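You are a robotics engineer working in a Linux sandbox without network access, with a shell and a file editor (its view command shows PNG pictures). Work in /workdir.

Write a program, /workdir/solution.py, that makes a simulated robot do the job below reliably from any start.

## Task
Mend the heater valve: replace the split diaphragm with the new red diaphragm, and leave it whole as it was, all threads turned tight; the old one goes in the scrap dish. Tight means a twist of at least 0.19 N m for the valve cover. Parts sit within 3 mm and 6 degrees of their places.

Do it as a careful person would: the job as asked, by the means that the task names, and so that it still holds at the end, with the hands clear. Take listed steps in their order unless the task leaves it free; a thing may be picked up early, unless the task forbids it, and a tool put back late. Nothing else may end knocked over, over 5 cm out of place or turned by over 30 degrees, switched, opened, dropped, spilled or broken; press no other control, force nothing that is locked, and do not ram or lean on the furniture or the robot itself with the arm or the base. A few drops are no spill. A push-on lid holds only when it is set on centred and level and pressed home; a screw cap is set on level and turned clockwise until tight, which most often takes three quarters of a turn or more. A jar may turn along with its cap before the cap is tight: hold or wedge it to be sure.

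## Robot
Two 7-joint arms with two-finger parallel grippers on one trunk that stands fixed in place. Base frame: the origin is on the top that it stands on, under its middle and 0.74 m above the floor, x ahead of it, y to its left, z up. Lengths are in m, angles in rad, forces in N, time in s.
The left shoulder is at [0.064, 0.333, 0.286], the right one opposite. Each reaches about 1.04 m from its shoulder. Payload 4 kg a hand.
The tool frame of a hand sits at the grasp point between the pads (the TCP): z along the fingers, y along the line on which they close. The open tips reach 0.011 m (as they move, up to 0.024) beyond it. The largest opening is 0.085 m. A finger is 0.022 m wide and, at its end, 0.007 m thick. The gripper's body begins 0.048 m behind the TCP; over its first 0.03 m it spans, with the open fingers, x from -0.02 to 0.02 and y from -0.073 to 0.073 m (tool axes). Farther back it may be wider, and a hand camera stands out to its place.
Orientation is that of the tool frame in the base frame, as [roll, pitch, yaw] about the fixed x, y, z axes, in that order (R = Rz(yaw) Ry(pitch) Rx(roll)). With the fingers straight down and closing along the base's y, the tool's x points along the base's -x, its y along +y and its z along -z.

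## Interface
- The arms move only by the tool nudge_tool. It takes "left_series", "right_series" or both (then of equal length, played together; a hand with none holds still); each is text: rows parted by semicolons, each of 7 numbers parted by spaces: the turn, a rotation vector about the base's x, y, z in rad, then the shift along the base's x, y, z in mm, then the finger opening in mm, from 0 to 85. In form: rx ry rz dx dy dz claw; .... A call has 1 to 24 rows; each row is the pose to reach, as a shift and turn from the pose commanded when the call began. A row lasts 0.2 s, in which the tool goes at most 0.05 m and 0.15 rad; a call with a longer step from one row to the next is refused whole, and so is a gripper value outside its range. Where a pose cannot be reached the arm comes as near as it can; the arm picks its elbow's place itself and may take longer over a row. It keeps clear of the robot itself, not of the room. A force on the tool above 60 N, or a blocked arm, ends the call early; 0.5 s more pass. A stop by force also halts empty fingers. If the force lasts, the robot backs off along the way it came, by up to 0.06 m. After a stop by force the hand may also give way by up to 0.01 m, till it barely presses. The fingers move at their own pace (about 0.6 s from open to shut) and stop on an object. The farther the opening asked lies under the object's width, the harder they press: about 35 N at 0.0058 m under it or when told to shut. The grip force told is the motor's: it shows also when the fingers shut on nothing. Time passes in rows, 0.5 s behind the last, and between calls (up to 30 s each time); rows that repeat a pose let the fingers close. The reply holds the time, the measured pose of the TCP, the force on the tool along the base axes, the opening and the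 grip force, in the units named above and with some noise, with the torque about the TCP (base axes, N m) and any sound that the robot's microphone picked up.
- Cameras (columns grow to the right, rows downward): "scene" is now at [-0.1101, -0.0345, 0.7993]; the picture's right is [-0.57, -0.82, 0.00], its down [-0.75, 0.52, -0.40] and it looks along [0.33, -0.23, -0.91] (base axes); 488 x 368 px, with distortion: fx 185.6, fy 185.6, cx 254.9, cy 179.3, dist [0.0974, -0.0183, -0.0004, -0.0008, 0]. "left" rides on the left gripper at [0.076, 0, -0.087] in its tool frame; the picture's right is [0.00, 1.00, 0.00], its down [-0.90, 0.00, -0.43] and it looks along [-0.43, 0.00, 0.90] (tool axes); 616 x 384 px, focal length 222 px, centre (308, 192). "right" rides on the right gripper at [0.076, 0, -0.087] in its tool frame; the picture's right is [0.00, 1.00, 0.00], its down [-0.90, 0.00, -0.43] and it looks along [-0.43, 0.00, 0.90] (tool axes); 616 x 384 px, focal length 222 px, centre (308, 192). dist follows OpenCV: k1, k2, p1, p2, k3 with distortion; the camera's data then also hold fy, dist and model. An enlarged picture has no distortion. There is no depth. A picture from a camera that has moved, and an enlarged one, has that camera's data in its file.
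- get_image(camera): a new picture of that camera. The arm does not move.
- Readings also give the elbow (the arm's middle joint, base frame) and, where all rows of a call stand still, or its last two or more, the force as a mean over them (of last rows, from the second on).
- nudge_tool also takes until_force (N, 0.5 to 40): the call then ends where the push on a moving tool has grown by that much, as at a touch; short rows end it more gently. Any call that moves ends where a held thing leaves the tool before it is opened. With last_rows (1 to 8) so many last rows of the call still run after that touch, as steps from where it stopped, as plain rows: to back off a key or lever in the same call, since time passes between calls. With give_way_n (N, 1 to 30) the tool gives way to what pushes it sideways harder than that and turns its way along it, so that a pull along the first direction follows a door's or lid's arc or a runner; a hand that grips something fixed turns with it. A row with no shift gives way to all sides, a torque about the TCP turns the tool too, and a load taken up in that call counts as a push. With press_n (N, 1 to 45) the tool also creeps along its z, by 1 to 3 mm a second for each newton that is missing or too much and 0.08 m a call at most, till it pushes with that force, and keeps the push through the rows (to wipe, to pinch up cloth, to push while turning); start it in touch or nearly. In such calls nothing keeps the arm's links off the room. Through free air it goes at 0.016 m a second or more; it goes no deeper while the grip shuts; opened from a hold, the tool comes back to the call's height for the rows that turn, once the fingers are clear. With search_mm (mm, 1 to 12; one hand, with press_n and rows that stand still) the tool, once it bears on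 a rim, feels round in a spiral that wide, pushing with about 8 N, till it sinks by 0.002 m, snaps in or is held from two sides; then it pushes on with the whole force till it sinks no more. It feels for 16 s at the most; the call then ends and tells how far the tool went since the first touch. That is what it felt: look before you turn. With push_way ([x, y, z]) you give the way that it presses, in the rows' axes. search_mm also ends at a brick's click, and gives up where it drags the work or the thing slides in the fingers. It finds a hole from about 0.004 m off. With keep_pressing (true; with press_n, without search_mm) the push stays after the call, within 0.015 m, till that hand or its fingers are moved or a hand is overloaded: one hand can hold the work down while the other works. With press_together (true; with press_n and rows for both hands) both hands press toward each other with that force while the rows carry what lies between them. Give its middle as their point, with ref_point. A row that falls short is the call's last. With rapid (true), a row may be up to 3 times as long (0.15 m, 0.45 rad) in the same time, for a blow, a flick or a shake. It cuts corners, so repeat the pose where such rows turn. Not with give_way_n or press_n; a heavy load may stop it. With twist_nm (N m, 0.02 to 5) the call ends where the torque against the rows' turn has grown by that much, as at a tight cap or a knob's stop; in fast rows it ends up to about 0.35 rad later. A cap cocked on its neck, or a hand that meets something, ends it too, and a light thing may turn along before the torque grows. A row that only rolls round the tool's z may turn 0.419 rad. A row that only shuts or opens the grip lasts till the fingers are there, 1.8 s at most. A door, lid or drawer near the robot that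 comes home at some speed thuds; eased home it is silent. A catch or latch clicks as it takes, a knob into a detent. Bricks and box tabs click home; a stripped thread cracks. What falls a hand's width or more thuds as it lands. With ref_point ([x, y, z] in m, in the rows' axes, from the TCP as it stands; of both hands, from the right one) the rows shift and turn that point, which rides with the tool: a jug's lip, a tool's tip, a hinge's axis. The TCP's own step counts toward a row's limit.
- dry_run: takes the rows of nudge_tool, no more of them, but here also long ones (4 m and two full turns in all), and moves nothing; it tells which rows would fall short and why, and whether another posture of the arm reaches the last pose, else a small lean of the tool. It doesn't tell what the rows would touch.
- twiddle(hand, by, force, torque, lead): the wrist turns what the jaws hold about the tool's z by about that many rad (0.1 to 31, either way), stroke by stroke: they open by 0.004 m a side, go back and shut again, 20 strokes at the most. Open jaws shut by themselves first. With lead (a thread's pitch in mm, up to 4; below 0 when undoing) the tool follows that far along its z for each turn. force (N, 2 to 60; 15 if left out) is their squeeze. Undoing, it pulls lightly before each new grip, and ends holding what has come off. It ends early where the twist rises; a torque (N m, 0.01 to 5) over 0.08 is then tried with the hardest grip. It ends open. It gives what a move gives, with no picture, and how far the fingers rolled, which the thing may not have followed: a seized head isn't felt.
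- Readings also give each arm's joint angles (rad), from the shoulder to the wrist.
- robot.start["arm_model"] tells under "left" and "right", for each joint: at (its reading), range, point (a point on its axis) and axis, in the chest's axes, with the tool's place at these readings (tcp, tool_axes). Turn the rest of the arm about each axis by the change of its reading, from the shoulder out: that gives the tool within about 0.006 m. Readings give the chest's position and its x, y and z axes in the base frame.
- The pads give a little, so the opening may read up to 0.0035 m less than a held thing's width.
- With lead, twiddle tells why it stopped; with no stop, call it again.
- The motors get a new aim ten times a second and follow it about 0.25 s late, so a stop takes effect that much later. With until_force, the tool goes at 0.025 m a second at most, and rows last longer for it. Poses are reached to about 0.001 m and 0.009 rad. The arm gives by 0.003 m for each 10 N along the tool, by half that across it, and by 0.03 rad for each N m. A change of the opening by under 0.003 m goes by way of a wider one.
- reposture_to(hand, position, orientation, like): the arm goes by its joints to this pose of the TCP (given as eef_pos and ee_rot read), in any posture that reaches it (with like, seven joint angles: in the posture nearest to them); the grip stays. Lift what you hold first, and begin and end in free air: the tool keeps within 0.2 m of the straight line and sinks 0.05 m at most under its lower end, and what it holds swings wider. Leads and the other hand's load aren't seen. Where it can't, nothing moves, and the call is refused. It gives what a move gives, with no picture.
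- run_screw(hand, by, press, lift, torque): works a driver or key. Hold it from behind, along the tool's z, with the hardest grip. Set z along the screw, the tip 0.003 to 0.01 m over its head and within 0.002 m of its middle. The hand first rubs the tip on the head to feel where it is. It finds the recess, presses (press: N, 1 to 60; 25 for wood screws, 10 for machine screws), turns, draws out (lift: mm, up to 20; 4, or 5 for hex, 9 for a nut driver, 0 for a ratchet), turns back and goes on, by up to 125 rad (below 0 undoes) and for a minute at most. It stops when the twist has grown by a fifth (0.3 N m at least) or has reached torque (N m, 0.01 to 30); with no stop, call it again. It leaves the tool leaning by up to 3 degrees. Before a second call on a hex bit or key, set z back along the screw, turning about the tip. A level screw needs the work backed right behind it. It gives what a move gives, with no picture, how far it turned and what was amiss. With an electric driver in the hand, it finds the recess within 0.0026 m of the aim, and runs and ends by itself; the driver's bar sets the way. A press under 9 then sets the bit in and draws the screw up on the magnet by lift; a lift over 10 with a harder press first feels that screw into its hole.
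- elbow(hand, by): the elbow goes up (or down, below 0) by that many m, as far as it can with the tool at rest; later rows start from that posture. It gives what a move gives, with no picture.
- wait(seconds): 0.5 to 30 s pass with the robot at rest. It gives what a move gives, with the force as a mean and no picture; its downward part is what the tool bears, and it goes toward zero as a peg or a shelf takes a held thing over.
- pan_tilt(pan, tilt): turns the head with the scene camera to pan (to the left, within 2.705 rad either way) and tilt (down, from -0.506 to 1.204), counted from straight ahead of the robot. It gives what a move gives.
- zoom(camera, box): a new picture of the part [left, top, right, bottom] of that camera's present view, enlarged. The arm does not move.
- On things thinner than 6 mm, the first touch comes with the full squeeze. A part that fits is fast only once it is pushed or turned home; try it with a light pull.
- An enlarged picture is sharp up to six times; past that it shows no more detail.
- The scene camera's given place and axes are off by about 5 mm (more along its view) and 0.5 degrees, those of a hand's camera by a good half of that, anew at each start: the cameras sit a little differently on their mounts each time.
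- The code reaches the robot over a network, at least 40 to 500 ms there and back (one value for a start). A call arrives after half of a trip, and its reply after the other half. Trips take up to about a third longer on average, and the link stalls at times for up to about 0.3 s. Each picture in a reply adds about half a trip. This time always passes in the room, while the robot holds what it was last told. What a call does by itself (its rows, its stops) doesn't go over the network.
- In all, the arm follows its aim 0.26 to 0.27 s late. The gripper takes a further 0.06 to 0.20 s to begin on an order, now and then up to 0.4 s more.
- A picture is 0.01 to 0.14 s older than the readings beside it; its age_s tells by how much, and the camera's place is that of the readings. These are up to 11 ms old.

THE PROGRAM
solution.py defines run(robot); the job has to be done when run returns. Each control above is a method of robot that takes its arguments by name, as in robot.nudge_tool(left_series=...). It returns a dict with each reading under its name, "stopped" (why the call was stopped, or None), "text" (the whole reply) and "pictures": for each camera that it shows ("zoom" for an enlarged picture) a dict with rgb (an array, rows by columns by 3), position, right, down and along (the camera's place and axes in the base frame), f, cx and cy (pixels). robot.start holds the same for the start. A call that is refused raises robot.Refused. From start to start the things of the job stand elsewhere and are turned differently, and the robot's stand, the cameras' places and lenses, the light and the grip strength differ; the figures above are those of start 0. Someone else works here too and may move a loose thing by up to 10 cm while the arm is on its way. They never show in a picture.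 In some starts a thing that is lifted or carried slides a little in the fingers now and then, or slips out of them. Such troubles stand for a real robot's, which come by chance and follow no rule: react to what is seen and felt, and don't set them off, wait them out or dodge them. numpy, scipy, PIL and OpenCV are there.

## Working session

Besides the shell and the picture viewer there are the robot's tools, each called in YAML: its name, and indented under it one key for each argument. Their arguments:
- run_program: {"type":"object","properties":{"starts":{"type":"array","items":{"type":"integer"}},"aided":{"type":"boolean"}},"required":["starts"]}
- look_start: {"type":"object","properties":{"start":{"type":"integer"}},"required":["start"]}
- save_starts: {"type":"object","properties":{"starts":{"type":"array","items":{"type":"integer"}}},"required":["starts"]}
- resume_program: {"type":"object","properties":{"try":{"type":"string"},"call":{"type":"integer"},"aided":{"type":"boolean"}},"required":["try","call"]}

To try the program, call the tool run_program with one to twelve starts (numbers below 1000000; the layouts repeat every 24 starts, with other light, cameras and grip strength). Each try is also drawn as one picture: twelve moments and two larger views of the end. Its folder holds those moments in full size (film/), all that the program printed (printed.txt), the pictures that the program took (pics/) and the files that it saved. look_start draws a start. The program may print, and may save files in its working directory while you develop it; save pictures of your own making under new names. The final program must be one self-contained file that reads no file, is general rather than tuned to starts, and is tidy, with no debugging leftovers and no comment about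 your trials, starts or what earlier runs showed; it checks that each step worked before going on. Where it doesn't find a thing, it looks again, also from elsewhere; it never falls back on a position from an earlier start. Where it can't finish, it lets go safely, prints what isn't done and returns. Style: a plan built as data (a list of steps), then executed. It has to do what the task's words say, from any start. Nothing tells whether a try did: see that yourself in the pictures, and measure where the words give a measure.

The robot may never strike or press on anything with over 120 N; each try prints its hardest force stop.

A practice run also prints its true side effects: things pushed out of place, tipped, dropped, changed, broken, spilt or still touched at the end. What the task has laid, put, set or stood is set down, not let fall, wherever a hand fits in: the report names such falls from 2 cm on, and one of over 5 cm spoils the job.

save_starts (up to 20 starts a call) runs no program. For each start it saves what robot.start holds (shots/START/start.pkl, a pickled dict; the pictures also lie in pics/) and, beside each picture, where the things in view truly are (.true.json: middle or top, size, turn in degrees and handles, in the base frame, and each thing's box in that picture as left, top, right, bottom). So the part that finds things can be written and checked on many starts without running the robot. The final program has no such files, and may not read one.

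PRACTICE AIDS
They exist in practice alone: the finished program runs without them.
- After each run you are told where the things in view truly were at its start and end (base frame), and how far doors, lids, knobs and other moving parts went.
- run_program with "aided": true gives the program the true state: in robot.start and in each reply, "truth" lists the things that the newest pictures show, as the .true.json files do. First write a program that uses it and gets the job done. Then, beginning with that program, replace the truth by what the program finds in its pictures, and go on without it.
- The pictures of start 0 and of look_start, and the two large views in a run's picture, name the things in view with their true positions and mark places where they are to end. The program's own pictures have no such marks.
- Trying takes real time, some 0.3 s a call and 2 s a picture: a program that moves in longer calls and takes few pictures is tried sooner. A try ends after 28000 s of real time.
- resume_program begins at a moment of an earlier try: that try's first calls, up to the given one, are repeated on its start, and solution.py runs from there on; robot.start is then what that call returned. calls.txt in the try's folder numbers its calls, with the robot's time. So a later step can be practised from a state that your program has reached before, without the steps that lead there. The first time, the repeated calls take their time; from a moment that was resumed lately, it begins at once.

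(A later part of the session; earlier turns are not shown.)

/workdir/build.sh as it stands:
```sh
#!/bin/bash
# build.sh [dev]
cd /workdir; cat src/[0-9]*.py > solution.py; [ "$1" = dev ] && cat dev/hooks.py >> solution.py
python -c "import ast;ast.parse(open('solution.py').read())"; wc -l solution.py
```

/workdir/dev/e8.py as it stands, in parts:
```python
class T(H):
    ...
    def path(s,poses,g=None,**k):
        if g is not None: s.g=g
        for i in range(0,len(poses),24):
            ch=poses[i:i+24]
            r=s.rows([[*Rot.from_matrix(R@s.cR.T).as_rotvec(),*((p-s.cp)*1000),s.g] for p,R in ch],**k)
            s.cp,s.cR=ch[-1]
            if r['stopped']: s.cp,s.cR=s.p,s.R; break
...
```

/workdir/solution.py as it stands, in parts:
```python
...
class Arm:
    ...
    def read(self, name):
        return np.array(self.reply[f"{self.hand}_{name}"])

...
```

```bash
cd /workdir && ./build.sh && wc -l solution.py && awk 'length>120' solution.py | head; grep -n -i -E "debug|trial|start [0-9]|truth|open\(|pickle|log\.txt|fixture|resume" solution.py | head -20; cp solution.py dev/solution_v61.py; rm -rf dev/src_v61; cp -r src dev/src_v61; python -c "import ast;ast.parse(open('solution.py').read())"; tail -60 solution.py
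```

```text
1875 solution.py
1875 solution.py
            self.let_go()
        arm.rise_to(0.25)


OPENING = [
    ("look over the table", Repair.look_over_table),
    ("check the hand's camera", Repair.check_camera),
    ("unscrew the cover", Repair.pick_up, COVER),
    ("put the cover aside", Repair.put_aside, COVER),
    ("put the push pin aside", Repair.put_aside, PIN),
    ("lay the split diaphragm in the scrap dish", Repair.scrap, OLD),
]
FITTING = [
    ("fit the red diaphragm", Repair.fit_in, NEW),
    ("fit the push pin", Repair.fit_in, PIN),
    ("set the cover on", Repair.fit_in, COVER),
    ("screw the cover tight", Repair.screw_on_cover),
]
ENDING = [
    ("see that the split diaphragm is still in the dish", Repair.scrap, OLD),
    ("take the hand clear", Repair.withdraw),
]
PLAN = OPENING + FITTING + ENDING
# If the fitting can't be got right, a part underneath may be out of place: all come out and go in anew.
FRESH_START = [
    ("get clear", Repair.recover),
    ("take the cover off again", Repair.take_out, COVER),
    ("take the push pin out again", Repair.take_out, PIN),
    ("take the red diaphragm out again", Repair.take_out, NEW),
] + FITTING + ENDING
ATTEMPTS, FRESH_STARTS = 8, 2


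def carry_out(robot, repair, title, step, *arguments):
    """Tries a step, and after trouble again; tells whether it was done."""
    repair.bad_yaws.clear()
    for attempt in range(ATTEMPTS):
        try:
            if attempt:
                repair.recover()
            step(repair, *arguments)
            return True
        except (Trouble, ValueError, robot.Refused) as trouble:
            print(f"{title}: {trouble}")
    return False


def run(robot):
    repair, steps, fresh_starts = Repair(robot), PLAN, FRESH_STARTS
    while steps:
        if carry_out(robot, repair, *steps[0]):
            steps = steps[1:]
        elif steps[0] in FITTING and fresh_starts:
            steps, fresh_starts = FRESH_START, fresh_starts - 1
        else:
            carry_out(robot, repair, "get clear", Repair.recover)
            carry_out(robot, repair, "let go safely", Repair.give_up)
            print("Not done: " + "; ".join(title for title, *_ in steps))
            return
    print("The valve is mended.")
```

run_program:
  starts: [444,445,446,447,448,449,450,451,452,453,454,455]

```text
start 444: the program ran to its end; ended at 532 s after 262 calls; force stops 0; side effects: none; picture: runs/061_start444/film.png
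truly, at the start (base frame, m): heater valve middle [0.326, 0.203, 0.028], turned 151.0 degrees; red diaphragm middle [0.509, 0.202, 0.017], turned 7.0 degrees; push pin middle [0.326, 0.203, 0.081], turned 151.0 degrees; valve cover middle [0.326, 0.203, 0.072], turned 151.0 degrees; scrap top [0.13, 0.176, 0.004], turned -164.0 degrees; heater valve leaflet middle [0.357, -0.107, 0.133], turned -169.0 degrees; repair mat middle [0.54, 0.175, 0.004], turned 180.0 degrees; scrap dish middle [0.13, 0.176, 0.01], turned -164.0 degrees
truly, at the end (base frame, m): heater valve middle [0.326, 0.202, 0.028], turned 151.0 degrees; push pin middle [0.326, 0.203, 0.081], turned 150.0 degrees; valve cover middle [0.326, 0.202, 0.072], turned -164.0 degrees; split diaphragm middle [0.13, 0.178, 0.013], turned 77.0 degrees; scrap top [0.13, 0.176, 0.004], turned -164.0 degrees; scrap dish middle [0.13, 0.176, 0.01], turned -164.0 degrees; heater valve leaflet middle [0.357, -0.107, 0.133], turned -169.0 degrees; repair mat middle [0.54, 0.175, 0.004], turned 180.0 degrees
The valve is mended.

start 445: the program ran to its end; ended at 536 s after 246 calls; force stops 0; side effects: none; picture: runs/061_start445/film.png
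truly, at the start (base frame, m): heater valve middle [0.355, 0.179, 0.028], turned 172.0 degrees; red diaphragm middle [0.249, 0.075, 0.009], turned 108.0 degrees; push pin middle [0.355, 0.179, 0.081], turned 172.0 degrees; valve cover middle [0.355, 0.179, 0.072], turned 172.0 degrees; scrap top [0.135, 0.167, 0.004], turned -178.0 degrees; heater valve leaflet middle [0.304, -0.107, 0.133], turned -170.0 degrees; repair mat middle [0.585, 0.137, 0.004], turned -178.0 degrees; scrap dish middle [0.135, 0.167, 0.01], turned -178.0 degrees
truly, at the end (base frame, m): heater valve middle [0.355, 0.179, 0.028], turned 172.0 degrees; push pin middle [0.355, 0.179, 0.081], turned 172.0 degrees; valve cover middle [0.355, 0.179, 0.072], turned -136.0 degrees; split diaphragm middle [0.134, 0.167, 0.013], turned 126.0 degrees; scrap top [0.135, 0.167, 0.004], turned -178.0 degrees; scrap dish middle [0.135, 0.167, 0.01], turned -178.0 degrees; heater valve leaflet middle [0.304, -0.107, 0.133], turned -170.0 degrees
The valve is mended.

start 446: the program ran to its end; ended at 549 s after 280 calls; force stops 0; side effects: none; picture: runs/061_start446/film.png
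truly, at the start (base frame, m): heater valve middle [0.346, -0.283, 0.028], turned -53.0 degrees; red diaphragm middle [0.252, -0.151, 0.015], turned -122.0 degrees; push pin middle [0.346, -0.283, 0.081], turned -53.0 degrees; valve cover middle [0.346, -0.283, 0.072], turned -53.0 degrees; scrap top [0.398, -0.475, 0.004], turned -71.0 degrees; heater valve leaflet middle [0.435, -0.095, 0.133], turned -45.0 degrees; scrap dish middle [0.398, -0.475, 0.01], turned -71.0 degrees; repair mat middle [0.131, -0.166, 0.004], turned -45.0 degrees
truly, at the end (base frame, m): heater valve middle [0.346, -0.282, 0.028], turned -53.0 degrees; red diaphragm middle [0.346, -0.281, 0.059], turned -167.0 degrees; push pin middle [0.346, -0.281, 0.081], turned -61.0 degrees; valve cover middle [0.346, -0.282, 0.072], turned -9.0 degrees; split diaphragm middle [0.398, -0.478, 0.013], turned -75.0 degrees; scrap top [0.398, -0.475, 0.004], turned -71.0 degrees; scrap dish middle [0.398, -0.475, 0.01], turned -71.0 degrees; heater valve leaflet middle [0.435, -0.095, 0.133], turned -45.0 degrees
The valve is mended.

start 447: the program ran to its end; ended at 678 s after 277 calls; force stops 0; side effects: none; picture: runs/061_start447/film.png
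truly, at the start (base frame, m): heater valve middle [0.351, -0.23, 0.028], turned -37.0 degrees; red diaphragm middle [0.152, -0.059, 0.017], turned -37.0 degrees; push pin middle [0.351, -0.23, 0.081], turned -37.0 degrees; valve cover middle [0.351, -0.23, 0.072], turned -37.0 degrees; scrap top [0.402, -0.465, 0.004], turned -23.0 degrees; heater valve leaflet middle [0.487, -0.129, 0.133], turned -46.0 degrees; scrap dish middle [0.402, -0.465, 0.01], turned -23.0 degrees
truly, at the end (base frame, m): heater valve middle [0.348, -0.229, 0.028], turned -37.0 degrees; red diaphragm middle [0.348, -0.228, 0.059], turned -69.0 degrees; push pin middle [0.348, -0.228, 0.081], turned -40.0 degrees; valve cover middle [0.348, -0.229, 0.072], turned 8.0 degrees; split diaphragm middle [0.404, -0.469, 0.013], turned -73.0 degrees; scrap top [0.402, -0.466, 0.004], turned -23.0 degrees; scrap dish middle [0.402, -0.466, 0.01], turned -23.0 degrees; heater valve leaflet middle [0.487, -0.129, 0.133], turned -46.0 degrees
The valve is mended.

start 448: the program ran to its end; ended at 574 s after 245 calls; force stops 0; side effects: none; picture: runs/061_start448/film.png
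truly, at the start (base frame, m): heater valve middle [0.352, -0.248, 0.028], turned -44.0 degrees; red diaphragm middle [0.138, -0.185, 0.017], turned 133.0 degrees; push pin middle [0.352, -0.248, 0.081], turned -44.0 degrees; valve cover middle [0.352, -0.248, 0.072], turned -44.0 degrees; scrap top [0.422, -0.458, 0.004], turned -44.0 degrees; scrap dish middle [0.422, -0.458, 0.01], turned -44.0 degrees; heater valve leaflet middle [0.507, -0.15, 0.133], turned -44.0 degrees
truly, at the end (base frame, m): heater valve middle [0.353, -0.248, 0.028], turned -45.0 degrees; red diaphragm middle [0.352, -0.247, 0.059], turned 92.0 degrees; valve cover middle [0.353, -0.248, 0.072], turned -8.0 degrees; split diaphragm middle [0.421, -0.458, 0.013], turned -74.0 degrees; scrap top [0.422, -0.458, 0.004], turned -44.0 degrees; scrap dish middle [0.422, -0.458, 0.01], turned -44.0 degrees; heater valve leaflet middle [0.507, -0.15, 0.133], turned -44.0 degrees
The valve is mended.

start 449: the program ran to its end; ended at 595 s after 258 calls; force stops 0; side effects: none; picture: runs/061_start449/film.png
truly, at the start (base frame, m): heater valve middle [0.314, 0.179, 0.028], turned 156.0 degrees; red diaphragm middle [0.491, 0.057, 0.014], turned -39.0 degrees; push pin middle [0.314, 0.179, 0.081], turned 156.0 degrees; valve cover middle [0.314, 0.179, 0.072], turned 156.0 degrees; scrap top [0.128, 0.139, 0.004], turned 157.0 degrees; heater valve leaflet middle [0.334, -0.104, 0.133], turned 177.0 degrees; repair mat middle [0.58, 0.139, 0.004], turned 160.0 degrees; scrap dish middle [0.128, 0.139, 0.01], turned 157.0 degrees
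truly, at the end (base frame, m): heater valve middle [0.314, 0.178, 0.028], turned 156.0 degrees; valve cover middle [0.314, 0.178, 0.072], turned -164.0 degrees; split diaphragm middle [0.129, 0.137, 0.013], turned 81.0 degrees; scrap top [0.128, 0.139, 0.004], turned 157.0 degrees; scrap dish middle [0.128, 0.139, 0.01], turned 157.0 degrees; heater valve leaflet middle [0.334, -0.104, 0.133], turned 177.0 degrees
The valve is mended.

start 450: the program ran to its end; ended at 552 s after 266 calls; force stops 0; side effects: none; picture: runs/061_start450/film.png
truly, at the start (base frame, m): heater valve middle [0.176, 0.233, 0.028], turned -91.0 degrees; red diaphragm middle [0.286, 0.293, 0.009], turned -8.0 degrees; valve cover middle [0.176, 0.233, 0.072], turned -91.0 degrees; scrap top [0.149, 0.082, 0.004], turned -85.0 degrees; heater valve leaflet middle [0.449, 0.325, 0.133], turned -95.0 degrees; scrap dish middle [0.149, 0.082, 0.01], turned -85.0 degrees; repair mat middle [0.169, 0.535, 0.004], turned -129.0 degrees
truly, at the end (base frame, m): heater valve middle [0.175, 0.234, 0.028], turned -91.0 degrees; valve cover middle [0.175, 0.234, 0.072], turned -31.0 degrees; split diaphragm middle [0.15, 0.082, 0.013], turned -135.0 degrees; scrap top [0.149, 0.082, 0.004], turned -85.0 degrees; scrap dish middle [0.149, 0.082, 0.01], turned -85.0 degrees; heater valve leaflet middle [0.449, 0.325, 0.133], turned -95.0 degrees
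put the cover aside: the arm did not get there (None)
The valve is mended.

start 451: the program ran to its end; ended at 594 s after 261 calls; force stops 0; side effects: none; picture: runs/061_start451/film.png
truly, at the start (base frame, m): heater valve middle [0.247, -0.363, 0.028], turned -105.0 degrees; red diaphragm middle [0.401, -0.276, 0.009], turned 150.0 degrees; push pin middle [0.247, -0.363, 0.081], turned -105.0 degrees; valve cover middle [0.247, -0.363, 0.072], turned -105.0 degrees; scrap top [0.384, -0.491, 0.004], turned -68.0 degrees; heater valve leaflet middle [0.452, -0.087, 0.133], turned -47.0 degrees; scrap dish middle [0.384, -0.491, 0.01], turned -68.0 degrees
truly, at the end (base frame, m): heater valve middle [0.249, -0.364, 0.028], turned -104.0 degrees; push pin middle [0.249, -0.364, 0.081], turned -105.0 degrees; valve cover middle [0.249, -0.364, 0.072], turned -68.0 degrees; split diaphragm middle [0.387, -0.491, 0.013], turned -119.0 degrees; scrap top [0.384, -0.492, 0.004], turned -68.0 degrees; scrap dish middle [0.384, -0.492, 0.01], turned -68.0 degrees; heater valve leaflet middle [0.452, -0.087, 0.133], turned -47.0 degrees
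The valve is mended.

start 452: the program ran to its end; ended at 503 s after 270 calls; force stops 0; side effects: none; picture: runs/061_start452/film.png
truly, at the start (base frame, m): heater valve middle [0.315, 0.245, 0.028], turned 137.0 degrees; red diaphragm middle [0.267, 0.119, 0.009], turned 108.0 degrees; push pin middle [0.315, 0.245, 0.081], turned 137.0 degrees; valve cover middle [0.315, 0.245, 0.072], turned 137.0 degrees; scrap top [0.134, 0.156, 0.004], turned -178.0 degrees; heater valve leaflet middle [0.366, -0.109, 0.133], turned 178.0 degrees; scrap dish middle [0.134, 0.156, 0.01], turned -178.0 degrees; repair mat middle [0.558, 0.254, 0.004], turned 178.0 degrees
truly, at the end (base frame, m): heater valve middle [0.315, 0.246, 0.028], turned 138.0 degrees; push pin middle [0.314, 0.245, 0.081], turned 145.0 degrees; valve cover middle [0.315, 0.246, 0.072], turned 179.0 degrees; split diaphragm middle [0.135, 0.156, 0.013], turned 87.0 degrees; scrap top [0.134, 0.156, 0.004], turned -178.0 degrees; scrap dish middle [0.134, 0.156, 0.01], turned -178.0 degrees; heater valve leaflet middle [0.366, -0.109, 0.133], turned 178.0 degrees
The valve is mended.

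start 453: the program ran to its end; ended at 533 s after 258 calls; force stops 0; side effects: none; picture: runs/061_start453/film.png
truly, at the start (base frame, m): heater valve middle [0.281, -0.367, 0.028], turned -62.0 degrees; red diaphragm middle [0.161, -0.16, 0.017], turned 56.0 degrees; valve cover middle [0.281, -0.367, 0.072], turned -62.0 degrees; scrap top [0.411, -0.456, 0.004], turned -52.0 degrees; heater valve leaflet middle [0.478, -0.12, 0.133], turned -34.0 degrees; scrap dish middle [0.411, -0.456, 0.01], turned -52.0 degrees
truly, at the end (base frame, m): heater valve middle [0.281, -0.367, 0.028], turned -62.0 degrees; red diaphragm middle [0.281, -0.366, 0.059], turned 4.0 degrees; valve cover middle [0.281, -0.367, 0.072], turned -9.0 degrees; split diaphragm middle [0.412, -0.454, 0.013], turned -70.0 degrees; scrap top [0.411, -0.456, 0.004], turned -52.0 degrees; scrap dish middle [0.411, -0.456, 0.01], turned -52.0 degrees; heater valve leaflet middle [0.478, -0.12, 0.133], turned -34.0 degrees
The valve is mended.

start 454: the program ran to its end; ended at 607 s after 265 calls; force stops 0; side effects: none; picture: runs/061_start454/film.png
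truly, at the start (base frame, m): heater valve middle [0.231, 0.26, 0.028], turned -105.0 degrees; red diaphragm middle [0.279, 0.431, 0.014], turned -82.0 degrees; push pin middle [0.231, 0.26, 0.081], turned -105.0 degrees; valve cover middle [0.231, 0.26, 0.072], turned -105.0 degrees; scrap top [0.149, 0.077, 0.004], turned -87.0 degrees; heater valve leaflet middle [0.452, 0.23, 0.133], turned -93.0 degrees; scrap dish middle [0.149, 0.077, 0.01], turned -87.0 degrees; repair mat middle [0.175, 0.49, 0.004], turned -90.0 degrees
truly, at the end (base frame, m): heater valve middle [0.231, 0.26, 0.028], turned -105.0 degrees; valve cover middle [0.231, 0.26, 0.072], turned -73.0 degrees; split diaphragm middle [0.15, 0.077, 0.013], turned -165.0 degrees; scrap top [0.149, 0.077, 0.004], turned -87.0 degrees; scrap dish middle [0.149, 0.077, 0.01], turned -87.0 degrees; heater valve leaflet middle [0.452, 0.23, 0.133], turned -93.0 degrees
The valve is mended.

start 455: the program ran to its end; ended at 562 s after 269 calls; force stops 0; side effects: none; picture: runs/061_start455/film.png
truly, at the start (base frame, m): heater valve middle [0.319, 0.227, 0.028], turned -169.0 degrees; red diaphragm middle [0.413, 0.109, 0.009], turned 146.0 degrees; push pin middle [0.319, 0.227, 0.081], turned -169.0 degrees; valve cover middle [0.319, 0.227, 0.072], turned -169.0 degrees; scrap top [0.138, 0.199, 0.004], turned 173.0 degrees; heater valve leaflet middle [0.346, -0.095, 0.133], turned 176.0 degrees; repair mat middle [0.556, 0.212, 0.004], turned -161.0 degrees; scrap dish middle [0.138, 0.199, 0.01], turned 173.0 degrees
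truly, at the end (base frame, m): heater valve middle [0.32, 0.226, 0.028], turned -170.0 degrees; push pin middle [0.32, 0.226, 0.081], turned -162.0 degrees; valve cover middle [0.32, 0.226, 0.072], turned -121.0 degrees; split diaphragm middle [0.14, 0.198, 0.013], turned 153.0 degrees; scrap top [0.138, 0.199, 0.004], turned 173.0 degrees; scrap dish middle [0.138, 0.199, 0.01], turned 173.0 degrees; heater valve leaflet middle [0.346, -0.095, 0.133], turned 176.0 degrees; repair mat middle [0.556, 0.212, 0.004], turned -161.0 degrees
The valve is mended.
```

```bash
cd /workdir && ls runs/061_start449/ && ls runs/061_start449/pics | tail -30 && cat mont.py && tail -30 runs/061_start449/calls.txt | cut -c1-200
```

```text
calls.txt
film
film.png
pics
printed.txt
solution.py
199_zoom.json
199_zoom.png
203_zoom.json
203_zoom.png
212_zoom.json
212_zoom.png
215_zoom.json
215_zoom.png
216_left.json
216_left.png
218_zoom.json
218_zoom.png
221_zoom.json
221_zoom.png
227_zoom.json
227_zoom.png
228_zoom.json
228_zoom.png
231_zoom.json
231_zoom.png
237_zoom.json
237_zoom.png
239_zoom.json
239_zoom.png
299_zoom.json
299_zoom.png
301_left.json
301_left.png
302_zoom.json
302_zoom.png
import sys
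from PIL import Image, ImageDraw
# mont.py out cols scale files...
out,cols,sc=sys.argv[1],int(sys.argv[2]),float(sys.argv[3]); fs=sys.argv[4:]
ims=[Image.open(f).convert('RGB') for f in fs]
ims=[i.resize((int(i.width*sc),int(i.height*sc)),Image.LANCZOS) for i in ims]
w=max(i.width for i in ims);h=max(i.height for i in ims)
M=Image.new('RGB',(w*cols,h*((len(ims)+cols-1)//cols)))
for j,(i,f) in enumerate(zip(ims,fs)):
    p=f.split('/'); ImageDraw.Draw(i).text((4,4),(p[1]+' ' if len(p)>2 else '')+p[-1],fill='yellow'); M.paste(i,(j%cols*w,j//cols*h))
M.save(out)
229 529.8 s nudge_tool
230 531.7 s nudge_tool
231 535.5 s nudge_tool
232 537.2 s nudge_tool
233 542.9 s nudge_tool
234 545.0 s nudge_tool
235 548.6 s nudge_tool
236 550.3 s nudge_tool
237 555.9 s nudge_tool
238 558.1 s nudge_tool
239 561.7 s nudge_tool
240 563.4 s nudge_tool
241 568.4 s nudge_tool
242 570.1 s nudge_tool
243 571.7 s nudge_tool
244 573.4 s nudge_tool
245 575.1 s nudge_tool
246 576.8 s nudge_tool
247 578.5 s nudge_tool
248 580.2 s nudge_tool
249 581.9 s nudge_tool
250 583.5 s nudge_tool
251 586.1 s nudge_tool
252 588.0 s nudge_tool
253 589.1 s nudge_tool
254 589.4 s zoom
255 592.0 s nudge_tool
256 592.3 s get_image
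257 593.1 s zoom
258 595.3 s nudge_tool
```

```bash
cd /workdir && cat src/50_job.py
```

```text
# ---------------------------------------------------------------- the work

YAWS = np.linspace(0, TURN, 48, endpoint=False)
SPINS = (np.zeros((len(YAWS), 3)), turn_by(YAWS[:, None] * UP))
LEANS = (0.0, 0.17, -0.17, 0.35, -0.35, 0.52)
# Nearer than this to the axis of the arm's own foot, the hand can't grip.
LEAST_REACH = 0.098
FLAT = TURN / 8
TILTED, FALLEN = 0.05, 0.7
# The cover is tight from 0.19 N m on; the aim leaves room for the noise of the readings.
TIGHT_AIM = 0.28
# The valve stands loose.  Pressed to the table, it does not turn along with its cover.
LIGHT_PRESS, FIRM_PRESS = ({"press_n": force, "push_way": [0, 0, -1]} for force in (6, 16))
LIGHT_PULL = {"press_n": 5, "push_way": [0, 0, 1]}
# A stroke ends at either end of the thread, with too little twist to take the valve round.
GENTLY = {"pace": 0.07, "twist_nm": 0.12}
SHIFT_PER_NEWTON = 0.0001


def grip_width(part):
    return 2 * part.posts[-1][0]


def clear_opening(part):
    return grip_width(part) + 0.022


def hover_height(part):
    """How far the hand rises from its grip to be well clear of the part."""
    return height_of(part) - part.bite + 0.03


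def rest_height(part):
    """The height at which the part's foot comes to rest when it is set into the valve."""
    return part.seat + (THREAD_LENGTH if part is COVER else 0)


def hold_on(part, lean):
    """The hand's pose in the part's frame when it grips the part with this lean."""
    axes, low_side = hand_axes(0.0, lean), np.copysign(0.011, lean)
    corner = np.array([low_side * (1 - abs(lean) / 0.8), 0, part.bite])
    return corner - axes @ [low_side, 0, tip_reach(grip_width(part))], axes


def around(pose, hold):
    """The hand's poses with this hold on a part at this pose, one for each yaw."""
    return compose(pose, compose(SPINS, hold))


def level_at(point):
    return np.array(point, float), np.eye(3)


def apart(a, b):
    """The distance between points as seen from above."""
    return length((a - b)[..., :2])


def hull(part, pose, margin):
    """Points round the part, for a picture to take in."""
    (_, radius, near, far, _), (top_radius, _, top) = part.edges[0], part.posts[-1]
    rings = [(radius + margin, np.nanmin([near, far])), (radius + margin, far), (top_radius, top + margin)]
    return pose[0] + np.vstack([r * ROUND[::8] + z * UP for r, z in rings]) @ pose[1].T


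class Repair:
    """What is known of the things on the table, and the steps of the job."""

    def __init__(self, robot):
        self.room = Room()
        self.arms = [Arm(robot, hand, self.room) for hand in ("left", "right")]
        self.arm = None
        self.poses = {}
        self.last_seen = {}
        self.fitted = [OLD, PIN, COVER]
        self.tries = 0
        self.bad_yaws = []
        self.surface = np.full(GRID.shape[:2], np.nan)

    # -- keeping track

    @property
    def valve(self):
        """What the valve looks like now."""
        looks = ((COVER, SHUT), (OLD, WORN), (NEW, MENDED))
        return next((look for part, look in looks if part in self.fitted), EMPTY)

    @property
    def centre(self):
        return self.poses["valve"][0] * [1, 1, 0]

    @property
    def valve_top(self):
        return max([RIM_HEIGHT] + [part.seat + height_of(part) for part in self.fitted])

    def seat_of(self, part):
        return level_at(self.centre + part.seat * UP)

    def note(self, thing, pose, sure=True):
        """Takes note of where a thing is, or seems to be, and renews the obstacles."""
        self.poses[thing.name] = pose
        if sure:
            self.last_seen[thing.name] = pose[0]
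        things = self.room.things
        things["valve"] = [(*self.centre[:2], PLATE_RADIUS, 0, PLATE_HEIGHT),
                           (*self.centre[:2], 0.04, 0, self.valve_top)]
        for part in (COVER, PIN, OLD, NEW, DISH):
            things.pop(part.name, None)
            if part in self.fitted:
                self.poses[part.name], self.last_seen[part.name] = self.seat_of(part), self.centre
            elif part.name in self.poses and part is not self.arm.held:
                x, y, z = self.poses[part.name][0]
                things[part.name] = [(x, y, part.posts[0][0], 0, z + height_of(part))]

    def count_in(self, part):
        """Takes note that the part now sits in the valve, and so tells where that is."""
        if part not in self.fitted:
            self.fitted.append(part)
            place = self.poses[part.name][0] * [1, 1, 0]
            self.note(self.valve, level_at(place + (rest_height(part) - part.seat) * UP))

    def beside(self, part):
        """The names of the part and of what it lies in, which the fingers may come close to."""
        place = self.poses[part.name][0]
        return [part.name] + [name for name in ("valve", DISH.name) if apart(self.poses[name][0], place) < 0.06]

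    def look(self):
        view = self.arm.look()
        self.chart(view)
        return view

    def chart(self, view):
        """Renews the map of the bare, level places."""
        bare = np.full(self.surface.shape, np.nan)
        for shade, height in SURFACES.items():
            values, seen = view.shade_at(shade, GRID + height * UP)
            bare[values > 0.5] = height
        self.surface = np.where(seen > 0, bare, self.surface)

    # -- finding things

    def haunt(self, thing):
        """Where a thing is to be expected: a middle, and a reach round it."""
        return (self.last_seen[thing.name], 0.14) if thing.name in self.last_seen else (self.centre, 0.33)

    def candidates(self, thing, views, least):
        """The places where these views seem to show a thing, the likeliest first."""
        if thing is DISH:
            found = spot_dish(views)
        else:
            found = spot_part(views, thing, [0.0] if thing.seat is None else [0.004, thing.seat], least)
        if self.poses:
            middle, reach = self.haunt(thing)
            found = [(score - 2 * max(apart(place, middle) - reach, 0), place) for score, place in found]
        others = set(self.room.things) - set(LOOKALIKES.get(thing.name, ()))
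        places = [place for score, place in sorted(found, key=lambda peak: -peak[0]) if score > least]
        return [place for place in places
                if (apart(place, self.centre) < 0.03 if place[2] > 0.02 else self.room.distance(place, others) > 0.008)]

    def spot(self, thing, views):
        """The likeliest pose of a thing in these views; None if they don't show it."""
        return next(map(level_at, self.candidates(thing, views, 0.4)), None)

    def lookout(self, places, weights):
        """An easy, new pose high over the table whose camera sees most of the places, and which it sees."""
        arm = self.arm
        _, bearing = arm.bearing(weights @ places / weights.sum())
        radius, swing, height, roll = (grid.ravel() for grid in np.meshgrid(
            (0.24, 0.31, 0.38), (-0.6, -0.3, 0, 0.3, 0.6), (0.26, 0.35), (-2.2, -1.5, -0.7, 0, 0.7, 1.5, 2.2)))
        points, axes = arm.over(radius, bearing + swing, height), hand_axes(bearing + swing + roll, 0.0)
        seen = arm.sight(points, axes, places) & (length(places - points[:, None]) < 0.52)
        change = np.abs(roll - arm.roll)
        cost = arm.strain(points, axes) - seen @ weights / weights.sum() + 0.03 * np.abs(swing)
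        best = np.argmin(cost + 0.01 * change + 0.2 * (change < 0.5))
        return (points[best], axes[best]), seen[best]

    def search(self, thing):
        """Looks for a thing from here and then from other places, till it is seen."""
        middle, reach = self.haunt(thing)
        places = GRID[::8, ::8].reshape(-1, 3)
        places = places[(apart(places, middle) < reach) & (self.room.distance(places, self.room.things) > 0.03)]
        weights = np.ones(len(places))
        for _ in range(7):
            pose = self.spot(thing, [self.look()])
            if pose is not None:
                return self.note(thing, pose, sure=thing is DISH)
            goal, seen = self.lookout(places, weights)
            self.arm.travel(goal)
            weights[seen] *= 0.15
        raise Trouble(f"the {thing.name} is not to be seen")

    def find_valve(self):
        """Draws both hands back and looks round, and if need be again from farther forward, for the valve.
        Takes note of the leaflet; gives the valve's pose and the views."""
        self.room.things.clear()
        views = [arm.first_view for arm in self.arms]
        for arm in self.arms:
            arm.rise_to(PARK_HEIGHT)
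        for forward in (0.0, 0.8):
            for arm in self.arms:
                for roll in np.copysign(1.5, arm.roll) * np.array([1, 0, -1]):
                    arm.travel(arm.parked(roll, forward))
                    views.append(arm.look())
                if forward:
                    arm.travel(arm.parked(roll))
            self.room.leaflet = find_leaflet(views)
            for view in views:
                view.screens.update(self.room.screens())
                self.chart(view)
            valve = self.spot(SHUT, views)
            if valve is not None:
                return valve, views
        raise Trouble("the valve is not to be seen")

    def viewpoint(self, goal, targets, rise):
        """A pose near the goal and at least by rise over it, from which the targets are in plain view."""
        arm = self.arm
        up, side, across = (grid.ravel() for grid in np.meshgrid(
            (0, 0.02, 0.05, 0.09, 0.14), (-0.11, -0.08, -0.06, -0.04, -0.02, 0, 0.025, 0.05),
            (-0.09, -0.05, 0, 0.05, 0.09)))
        yaw = yaw_and_lean(goal[1])[0]
        offsets = np.outer(up + rise, UP) + np.outer(side, heading(yaw)) + np.outer(across, heading(yaw + TURN / 4))
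        points, axes = goal[0] + offsets, np.broadcast_to(goal[1], (len(offsets), 3, 3))
        cost = arm.strain(points, axes) - 2 * arm.sight(points, axes, targets).mean(1) + 3 * length(offsets)
        return points[np.argmin(cost)], goal[1]

    def measure(self, part, slack):
        """Fits a part in a close picture of where it should be; gives its pose, or None, and the picture."""
        expected = self.poses[part.name]
        view = self.arm.zoom(hull(part, expected, 0.015))
        pose, quality = fit(part, [view], expected, slack)
        if quality < 0.7:
            guess = self.spot(part, [view])
            if guess is not None:
                pose, quality = max((pose, quality), fit(part, [view], guess, slack), key=lambda result: result[1])
        if quality <= 0.45 or tilt_of(pose[1][:, 2]) > FALLEN:
            return None, view
        if part is SHUT:
            return (pose[0], turn_by(flats_of(view, pose[0] + height_of(SHUT) * UP) * UP)), view
        if tilt_of(pose[1][:, 2]) > TILTED:
            pose = self.second_view(part, pose, view)
        return pose if tilt_of(pose[1][:, 2]) > TILTED else level_at(pose[0]), view

    def approach(self, part, plan, slack, rise):
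        """Goes to look at a part from near the pose that plan gives for working on it, till the part
        is found where it was expected; gives that pose."""
        for _ in range(5):
            expected = self.poses[part.name]
            self.arm.travel(self.viewpoint(plan(), hull(part, expected, 0.004), rise))
            pose, _ = self.measure(part, slack)
            if pose is None:
                self.search(part)
                continue
            self.note(part, pose)
            if length(pose[0] - expected[0]) < 0.012:
                return plan()
        raise Trouble(f"the {part.name} could not be measured")

    def second_view(self, part, pose, view):
        """Settles the tilt of a part with a picture from another side."""
        points, axes = around(level_at(pose[0] + 0.1 * UP), hold_on(part, 0.0))
        change = np.abs(wrap(YAWS - yaw_and_lean(self.arm.aim[1])[0]))
        best = np.argmin(self.arm.strain(points, axes) + np.abs(change - 1.6))
        self.arm.travel(self.viewpoint((points[best], axes[best]), hull(part, pose, 0.004), 0))
        views = [view, self.arm.zoom(hull(part, pose, 0.015))]
        fits = [fit(part, views, start, TUMBLING) for start in (pose, level_at(pose[0]))]
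        better, quality = max(fits, key=lambda result: result[1])
        return better if quality > 0.45 else pose

    def view_dish(self, part, hold, rise):
        """Goes to look at the whole dish, till it is found where it was expected; gives its place."""
        rings = np.vstack([radius * ROUND[::6] for radius in (0.04, 0.085)])
        for _ in range(4):
            expected = self.poses[DISH.name][0]
            self.arm.travel(self.viewpoint(self.at_dish(part, hold)[0], expected + rings, rise))
            self.search(DISH)
            if apart(self.poses[DISH.name][0], expected) < 0.025:
                return self.poses[DISH.name][0]
        raise Trouble("the dish could not be measured")

    def lies_in_dish(self, part):
        """Looks whether the part lies in the dish, if it may."""
        if self.arm.held or apart(self.poses[part.name][0], self.poses[DISH.name][0]) > DISH_SIDE:
            return False
        dish = self.view_dish(part, hold_on(part, 0.0), 0.08)
        pose, _ = self.measure(part, TUMBLING)
        return pose is not None and apart(pose[0], dish) < 0.025

    def circle(self, place, distance):
        """Takes the camera to three sides of a place in turn, looking down at it aslant from this distance."""
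        arm = self.arm
        roll, lean = (grid.ravel() for grid in np.meshgrid(np.linspace(-2.5, 2.5, 21), np.linspace(-0.2, 0.5, 8)))
        axes = hand_axes(arm.bearing(place)[1] + roll, lean)
        points = place - axes @ (arm.camera[0] + distance * np.array([-0.3, 0, 0.95]))
        cost = 2 * arm.strain(points, axes, opening=WIDE_OPEN) - 0.5 * lean
        chosen = [np.argmin(cost + 0.1 * np.abs(np.abs(roll) - 2))]
        for _ in range(2):
            cost = cost + np.maximum(1 - np.abs(wrap(roll - roll[chosen[-1]])) / 2, 0) ** 2
            chosen.append(np.argmin(cost))
        for index in sorted(chosen, key=lambda k: -roll[k] * np.copysign(1, arm.roll)):
            if arm.way_to((points[index], axes[index]), WIDE_OPEN) is not None:
                arm.travel((points[index], axes[index]), WIDE_OPEN)
            yield

    def close_ups(self, place, reach):
        return [self.arm.zoom(place + reach * np.vstack([np.eye(3), -np.eye(3)])) for _ in self.circle(place, 0.21)]

    def seek_solid(self, part, views):
        """Looks from near where the views show the part's silhouette best."""
        fits = [fit_solid(part, views, place) for place in self.candidates(part, views, 0.12)[:5]]
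        for pose, score in sorted(fits, key=lambda result: -result[1])[:2]:
            if score > 0.3:
                middle = pose[0] + height_of(part) / 3 * pose[1][:, 2]
                pose, score = fit_solid(part, self.close_ups(middle, 0.06), middle - height_of(part) / 3 * UP)
            if score > (0.7 if part is not NEW and apart(pose[0], self.centre) < PLATE_RADIUS else 0.45):
< truncated lines 317-607 >
... met something before the place where it was to stand")
        self.let_go()

    def put_down_by_touch(self):
        part = self.arm.held
        place = self.free_place(part, invert(self.arm.in_hand))
        self.carry_to(place, ())
        self.lower(-0.045, 0.002)
        self.let_go()
        self.note(part, level_at(place))

    def free_place(self, part, hold):
        """A bare, level place near the valve, clear of all things, that the hand can get at with this hold."""
        self.look()
        bare = sum(ndimage.distance_transform_edt(self.surface == height) for height in SURFACES.values()) * CELL
        places = (GRID + np.nan_to_num(self.surface)[..., None] * UP)[::5, ::5]
        spare, gap = (room - part.posts[0][0] for room in (bare[::5, ::5], self.room.distance(places)))
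        costs = length(places - self.centre) + 4 * np.maximum(0.03 - spare, 0) + 3 * np.maximum(0.06 - gap, 0)
        roomy = (spare > 0.012) & (gap > 0.03)
        choices = []
        for near, place in sorted(zip(costs[roomy], places[roomy]), key=lambda choice: choice[0])[:120]:
            goal, cost = self.over_floor(part, place, hold, ())
            choices.append((near + cost, place, goal))
        while choices:
            _, place, goal = min(choices, key=lambda choice: choice[0])
            if self.arm.way_to(goal, self.arm.width) is not None:
                return place
            choices = [choice for choice in choices if apart(choice[1], place) > 0.08]
        raise Trouble(f"no free place for the {part.name} is seen")

    def insert(self, part):
        """Lowers the held part into its place in the valve, feeling round if it catches."""
        arm = self.arm
        home = rest_height(part)
        rise = self.valve_top + arm.sag + 0.006 - part.seat
        goal = self.approach(self.valve, lambda: self.at_valve(part, invert(arm.in_hand))[0], SLIDING, rise)
        if PIN in self.fitted:
            self.check_seat(PIN, SLIDING)
        arm.travel(raised(goal, rise))
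        self.check_hold()
        goal = self.upright_over(self.centre + (self.valve_top + 0.004) * UP)
        if arm.move(goal, step=0.004, until_force=4):
            raise Trouble(f"the {part.name} met the valve too early")
        arm.settle(goal[0])
        step = 0.002 if part is COVER else 0.001
        if all(self.lower(home - 0.008, step, force) > home + part.guide for force in (3, 5)):
            arm.rest(search_mm=3, **LIGHT_PRESS)
        if not -0.003 < arm.foot[2] - home < part.guide + 0.001:
            raise Trouble(f"the {part.name} does not go in")

    def check_seat(self, part, slack):
        """Sees that the part sits in the valve as it should."""
        pose, _ = self.measure(part, slack)
        if pose is None or apart(pose[0], self.centre) > 0.015 or abs(pose[0][2] - rest_height(part)) > 0.007 \
                or tilt_of(pose[1][:, 2]) > 0.085:
            raise Trouble(f"the {part.name} does not sit right")
        self.note(part, pose)

    # -- turning the cover

    def screwed(self, pose, angle):
        """The hand's pose on the cover when that is turned by this angle."""
        spin = turn_by(angle * UP)
        return self.centre + spin @ (pose[0] - self.centre) + angle / TURN * THREAD_PITCH * UP, spin @ pose[1]

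    def turn(self, start, angle, pace, **options):
        """Turns the gripped cover from this pose of the hand; tells if it was stopped."""
        angles = np.linspace(0, angle, int(np.ceil(abs(angle) / pace)) + 1)
        return self.arm.play([self.screwed(start, share) for share in angles], **options)

    def follows_pull(self):
        """Pulls lightly at the gripped cover; tells whether it rises."""
        arm, height = self.arm, self.arm.pose[0][2]
        if arm.play([arm.aim] * 8, **LIGHT_PULL):
            raise Trouble("the hand was stopped while it pulled at the cover")
        return arm.pose[0][2] > height + 0.0015 and arm.force[2] > -4

    def regrip(self, start, angle):
        """Lets go of the cover after a stroke, turns the hand back and grips again; gives the hand's pose.
        A stroke round a wrong centre ends with a push from the side, by which the centre is corrected."""
        arm, (place, axes) = self.arm, self.poses["valve"]
        shift = SHIFT_PER_NEWTON * (arm.force - arm.force @ turn_by(angle * UP))
        self.note(SHUT, (place + shift, axes))
        start = raised((start[0] + shift, start[1]), angle / TURN * THREAD_PITCH)
        arm.fingers(clear_opening(COVER))
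        angles = np.linspace(angle, 0, int(np.ceil(abs(angle) / ROW_TURN)) + 1)
        if arm.play([self.screwed(start, share) for share in angles]):
            raise Trouble("the hand met something as it turned back")
        self.grip(COVER, grip_width(COVER))
        return start

    def grip_cover(self, way):
        """Grips the cover on the valve for strokes this way round; gives the hand's pose and their angle."""
        def plan():
            strokes = [(self.stroke(hold_on(COVER, lean), way), lean) for lean in LEANS]
            return min(strokes, key=lambda choice: choice[0][1] + 0.4 * abs(choice[1]))[0]

        self.arm.unwind()
        self.approach(SHUT, lambda: plan()[0], FREE, hover_height(COVER))
        goal, _, angle = plan()
        return self.close_on(COVER, goal), angle

    def tighten(self):
        """Turns the gripped cover on in small steps, by its flats, till it is tight."""
        arm, twists = self.arm, [0.0, 0.0]
        if arm.width > grip_width(COVER) + 0.0012:
            self.regrip(self.screwed(arm.pose, FLAT / 2), -FLAT / 2)
        start = arm.pose
        for angle in -0.025 * np.arange(1, 17):
            arm.play([self.screwed(start, angle)] * 4, **FIRM_PRESS)
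            twists.append(arm.twist_about(self.centre))
            if np.mean(twists[-3:]) > TIGHT_AIM:
                break
        else:
            raise Trouble("the cover does not get tight")
        arm.fingers(clear_opening(COVER))
        arm.move(raised(arm.aim, hover_height(COVER)), step=0.01)

    # -- the steps

    def look_over_table(self):
        """Finds the valve, chooses the hand that works, and finds the new diaphragm and the dish."""
        valve, views = self.find_valve()
        self.arm, idle = sorted(self.arms, key=lambda arm: arm.bearing(valve[0])[0])
        self.note(SHUT, valve)
        for thing in (NEW, DISH):
            pose = self.spot(thing, views)
            if pose is not None:
                self.note(thing, pose)
        self.make_way(idle)
        for thing in (NEW, DISH):
            if thing.name not in self.poses:
                self.search(thing)
                self.make_way(idle)

    def make_way(self, idle):
        """Swings the idle hand outward no farther than the work needs."""
        bearings = idle.bearing(idle.aim[0])[1] + np.sign(idle.shoulder[1]) * np.linspace(0, 1, 11)
        points = idle.over(PARK_RADIUS, bearings, PARK_HEIGHT)
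        places = np.array([pose[0] for pose in self.poses.values()])
        best = np.argmax(np.minimum(apart(points[:, None], places).min(1), 0.21))
        self.room.things.pop("idle hand", None)
        if best:
            idle.travel((points[best], turn_by((bearings[best] - bearings[0]) * UP) @ idle.aim[1]))
        camera = compose(idle.pose, idle.camera)[0]
        self.room.things["idle hand"] = [(*idle.pose[0][:2], 0.08, PARK_HEIGHT - 0.015, 0.8),
                                         (*camera[:2], 0.035, camera[2] - 0.03, camera[2] + 0.1)]

    def check_camera(self):
        """Finds how the hand's camera sits, and its colour cast, from pictures of the valve from several sides."""
        arm, views = self.arm, []
        side = np.copysign(1, arm.roll)
        for roll, rise in ((1.6, 0.2), (1.6, 0.055), (0.0, 0.055), (-1.6, 0.055), (-0.8, 0.16)):
            yaw = arm.bearing(self.centre)[1] + side * roll
            grips = [compose((self.seat_of(COVER)[0], turn_by((yaw + more) * UP)), hold_on(COVER, lean))
                     for more in (0, -0.3, 0.3) for lean in (0.0, 0.2, 0.4)]
            grip = min(grips, key=lambda pose: arm.strain(*raised(pose, rise)))
            arm.travel(self.viewpoint(grip, hull(SHUT, self.poses["valve"], 0.01), rise))
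            pose, view = self.measure(SHUT, FREE)
            if pose is None:
                self.search(SHUT)
                raise Trouble("the valve was not where it had been seen")
            self.note(SHUT, level_at(pose[0] * [1, 1, 0]))
            views.append(view)
        mount, pose, error = calibrate(views, self.poses["valve"])
        if error > 0.0004:
            raise Trouble("the pictures of the valve do not agree")
        arm.mount[:] = mount
        arm.gains *= white_balance(views, STEEL_HUE)
        self.note(SHUT, pose)

    def unscrew_cover(self):
        """Loosens the cover with the valve pressed to the table, and turns it till it lifts off."""
        start, angle = self.grip_cover(1)
        in_hand = compose(invert(start), raised(self.poses["valve"], COVER.seat))
        if self.poses["valve"][0][2] < THREAD_LENGTH / 2:
            self.arm.rest(**FIRM_PRESS)
            if self.turn(start, FLAT, 0.04, **FIRM_PRESS):
                raise Trouble("the hand was stopped while it loosened the cover")
            start = self.regrip(start, FLAT)
        for _ in range(round(4 * TURN / angle)):
            stopped = self.turn(start, angle, **GENTLY)
            near_top = compose(self.screwed(start, angle), in_hand)[0][2] > rest_height(COVER) - 0.0005
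            if (stopped or near_top) and self.follows_pull():
                return self.take_up(COVER, in_hand)
            if stopped:
                break
            start = self.regrip(start, angle)
        raise Trouble("the cover does not come off")

    def put_aside(self, part):
        self.pick_up(part)
        self.set_down(self.free_place(part, invert(self.arm.in_hand)), ())
        if self.measure(part, TUMBLING)[0] is None:
            raise Trouble(f"the {part.name} is not seen where it was set down")

    def scrap(self, part):
        arm = self.arm
        if self.lies_in_dish(part):
            return
        self.pick_up(part, self.at_dish)
        dish = self.view_dish(part, invert(arm.in_hand), arm.carry_height + 0.016)
        self.set_down(dish + DISH_FLOOR * UP, [DISH.name])
        if not self.lies_in_dish(part):
            raise Trouble(f"the {part.name} is not in the dish")

    def fit_in(self, part):
        if part in self.fitted:
            return
        self.pick_up(part, self.at_valve)
        self.insert(part)
        self.let_go()
        # The rim hides too much of the diaphragm to judge its tilt, which shows in that of the pin.
        self.check_seat(part, SLIDING if part is NEW else TUMBLING)
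        self.count_in(part)

    def take_out(self, part):
        """Puts the part aside if it is in the hand or in the valve."""
        if self.arm.held is part or (not self.arm.held and "valve" in self.beside(part)):
            self.put_aside(part)

    def screw_on_cover(self):
        arm = self.arm
        self.fit_in(COVER)
        start, angle = self.grip_cover(-1)
        for stroke in range(round(-4 * TURN / angle)):
            if stroke:
                start = self.regrip(start, angle)
            if self.turn(start, angle, **GENTLY, **LIGHT_PRESS):
                break
        self.tighten()
        self.approach(SHUT, lambda: raised(arm.aim, -hover_height(COVER)), FREE, hover_height(COVER))
        if self.poses["valve"][0][2] > 0.0015:
            self.unscrew_cover()
            raise Trouble("the cover got tight before it was down")

    def withdraw(self):
        self.arm.travel(raised(self.arm.aim, max(0.25 - self.arm.aim[0][2], 0)))

    # -- after trouble

    def recover(self):
        """Forgets what has slipped out, and gets the hand clear of the work."""
        arm = self.arm
        if arm is None:
            return
        self.bad_yaws.append(yaw_and_lean(arm.aim[1])[0])
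        if arm.lost:
            self.note(arm.lost, level_at(arm.foot * [1, 1, 0]))
            arm.lost = None
        if arm.held:
            self.lift_clear(apart(arm.foot, self.centre) < PLATE_RADIUS + 0.04)
        else:
            arm.fingers(max(arm.width, clear_opening(COVER)))
            arm.rise_to(0.17, step=0.01)
            arm.unwind()

    def give_up(self):
        """Sets down what the hand still holds, on a free place or else right here, and takes the hand clear."""
        arm = self.arm
        if arm is None:
            return
        if arm.held:
            with suppress(Trouble):
                self.put_down_by_touch()
        if arm.held:
            self.lower(-0.045, 0.002)
            self.let_go()
        arm.rise_to(0.25)


OPENING = [
    ("look over the table", Repair.look_over_table),
    ("check the hand's camera", Repair.check_camera),
    ("unscrew the cover", Repair.pick_up, COVER),
    ("put the cover aside", Repair.put_aside, COVER),
    ("put the push pin aside", Repair.put_aside, PIN),
    ("lay the split diaphragm in the scrap dish", Repair.scrap, OLD),
]
FITTING = [
    ("fit the red diaphragm", Repair.fit_in, NEW),
    ("fit the push pin", Repair.fit_in, PIN),
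    ("set the cover on", Repair.fit_in, COVER),
    ("screw the cover tight", Repair.screw_on_cover),
]
ENDING = [
    ("see that the split diaphragm is still in the dish", Repair.scrap, OLD),
    ("take the hand clear", Repair.withdraw),
]
PLAN = OPENING + FITTING + ENDING
# If the fitting can't be got right, a part underneath may be out of place: all come out and go in anew.
FRESH_START = [
    ("get clear", Repair.recover),
    ("take the cover off again", Repair.take_out, COVER),
    ("take the push pin out again", Repair.take_out, PIN),
    ("take the red diaphragm out again", Repair.take_out, NEW),
] + FITTING + ENDING
ATTEMPTS, FRESH_STARTS = 8, 2


def carry_out(robot, repair, title, step, *arguments):
    """Tries a step, and after trouble again; tells whether it was done."""
    repair.bad_yaws.clear()
    for attempt in range(ATTEMPTS):
        try:
            if attempt:
                repair.recover()
            step(repair, *arguments)
            return True
        except (Trouble, ValueError, robot.Refused) as trouble:
            print(f"{title}: {trouble}")
    return False


def run(robot):
    repair, steps, fresh_starts = Repair(robot), PLAN, FRESH_STARTS
    while steps:
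        if carry_out(robot, repair, *steps[0]):
            steps = steps[1:]
        elif steps[0] in FITTING and fresh_starts:
            steps, fresh_starts = FRESH_START, fresh_starts - 1
        else:
            carry_out(robot, repair, "get clear", Repair.recover)
            carry_out(robot, repair, "let go safely", Repair.give_up)
            print("Not done: " + "; ".join(title for title, *_ in steps))
            return
    print("The valve is mended.")
```

```bash
cd /workdir && cat > dev/ends.py <<'E'
import sys,glob,os
from PIL import Image, ImageDraw
out=sys.argv[1]; runs=sys.argv[2:]
N=13
W,H=150,120
M=Image.new('RGB',(W*N,H*len(runs)))
for r,run in enumerate(runs):
    fs=sorted(glob.glob(run+'/pics/*_zoom.png'))[-N:]
    for c,f in enumerate(fs):
        i=Image.open(f).convert('RGB'); i.thumbnail((W,H),Image.LANCZOS)
        ImageDraw.Draw(i).text((2,2),run[-3:]+' '+os.path.basename(f)[:3],fill='yellow')
        M.paste(i,(c*W,r*H))
M.save(out)
E
python dev/ends.py /tmp/e1.png runs/061_start44[4-9]; python dev/ends.py /tmp/e2.png runs/061_start45[0-5]
```

```text
(no output)
```

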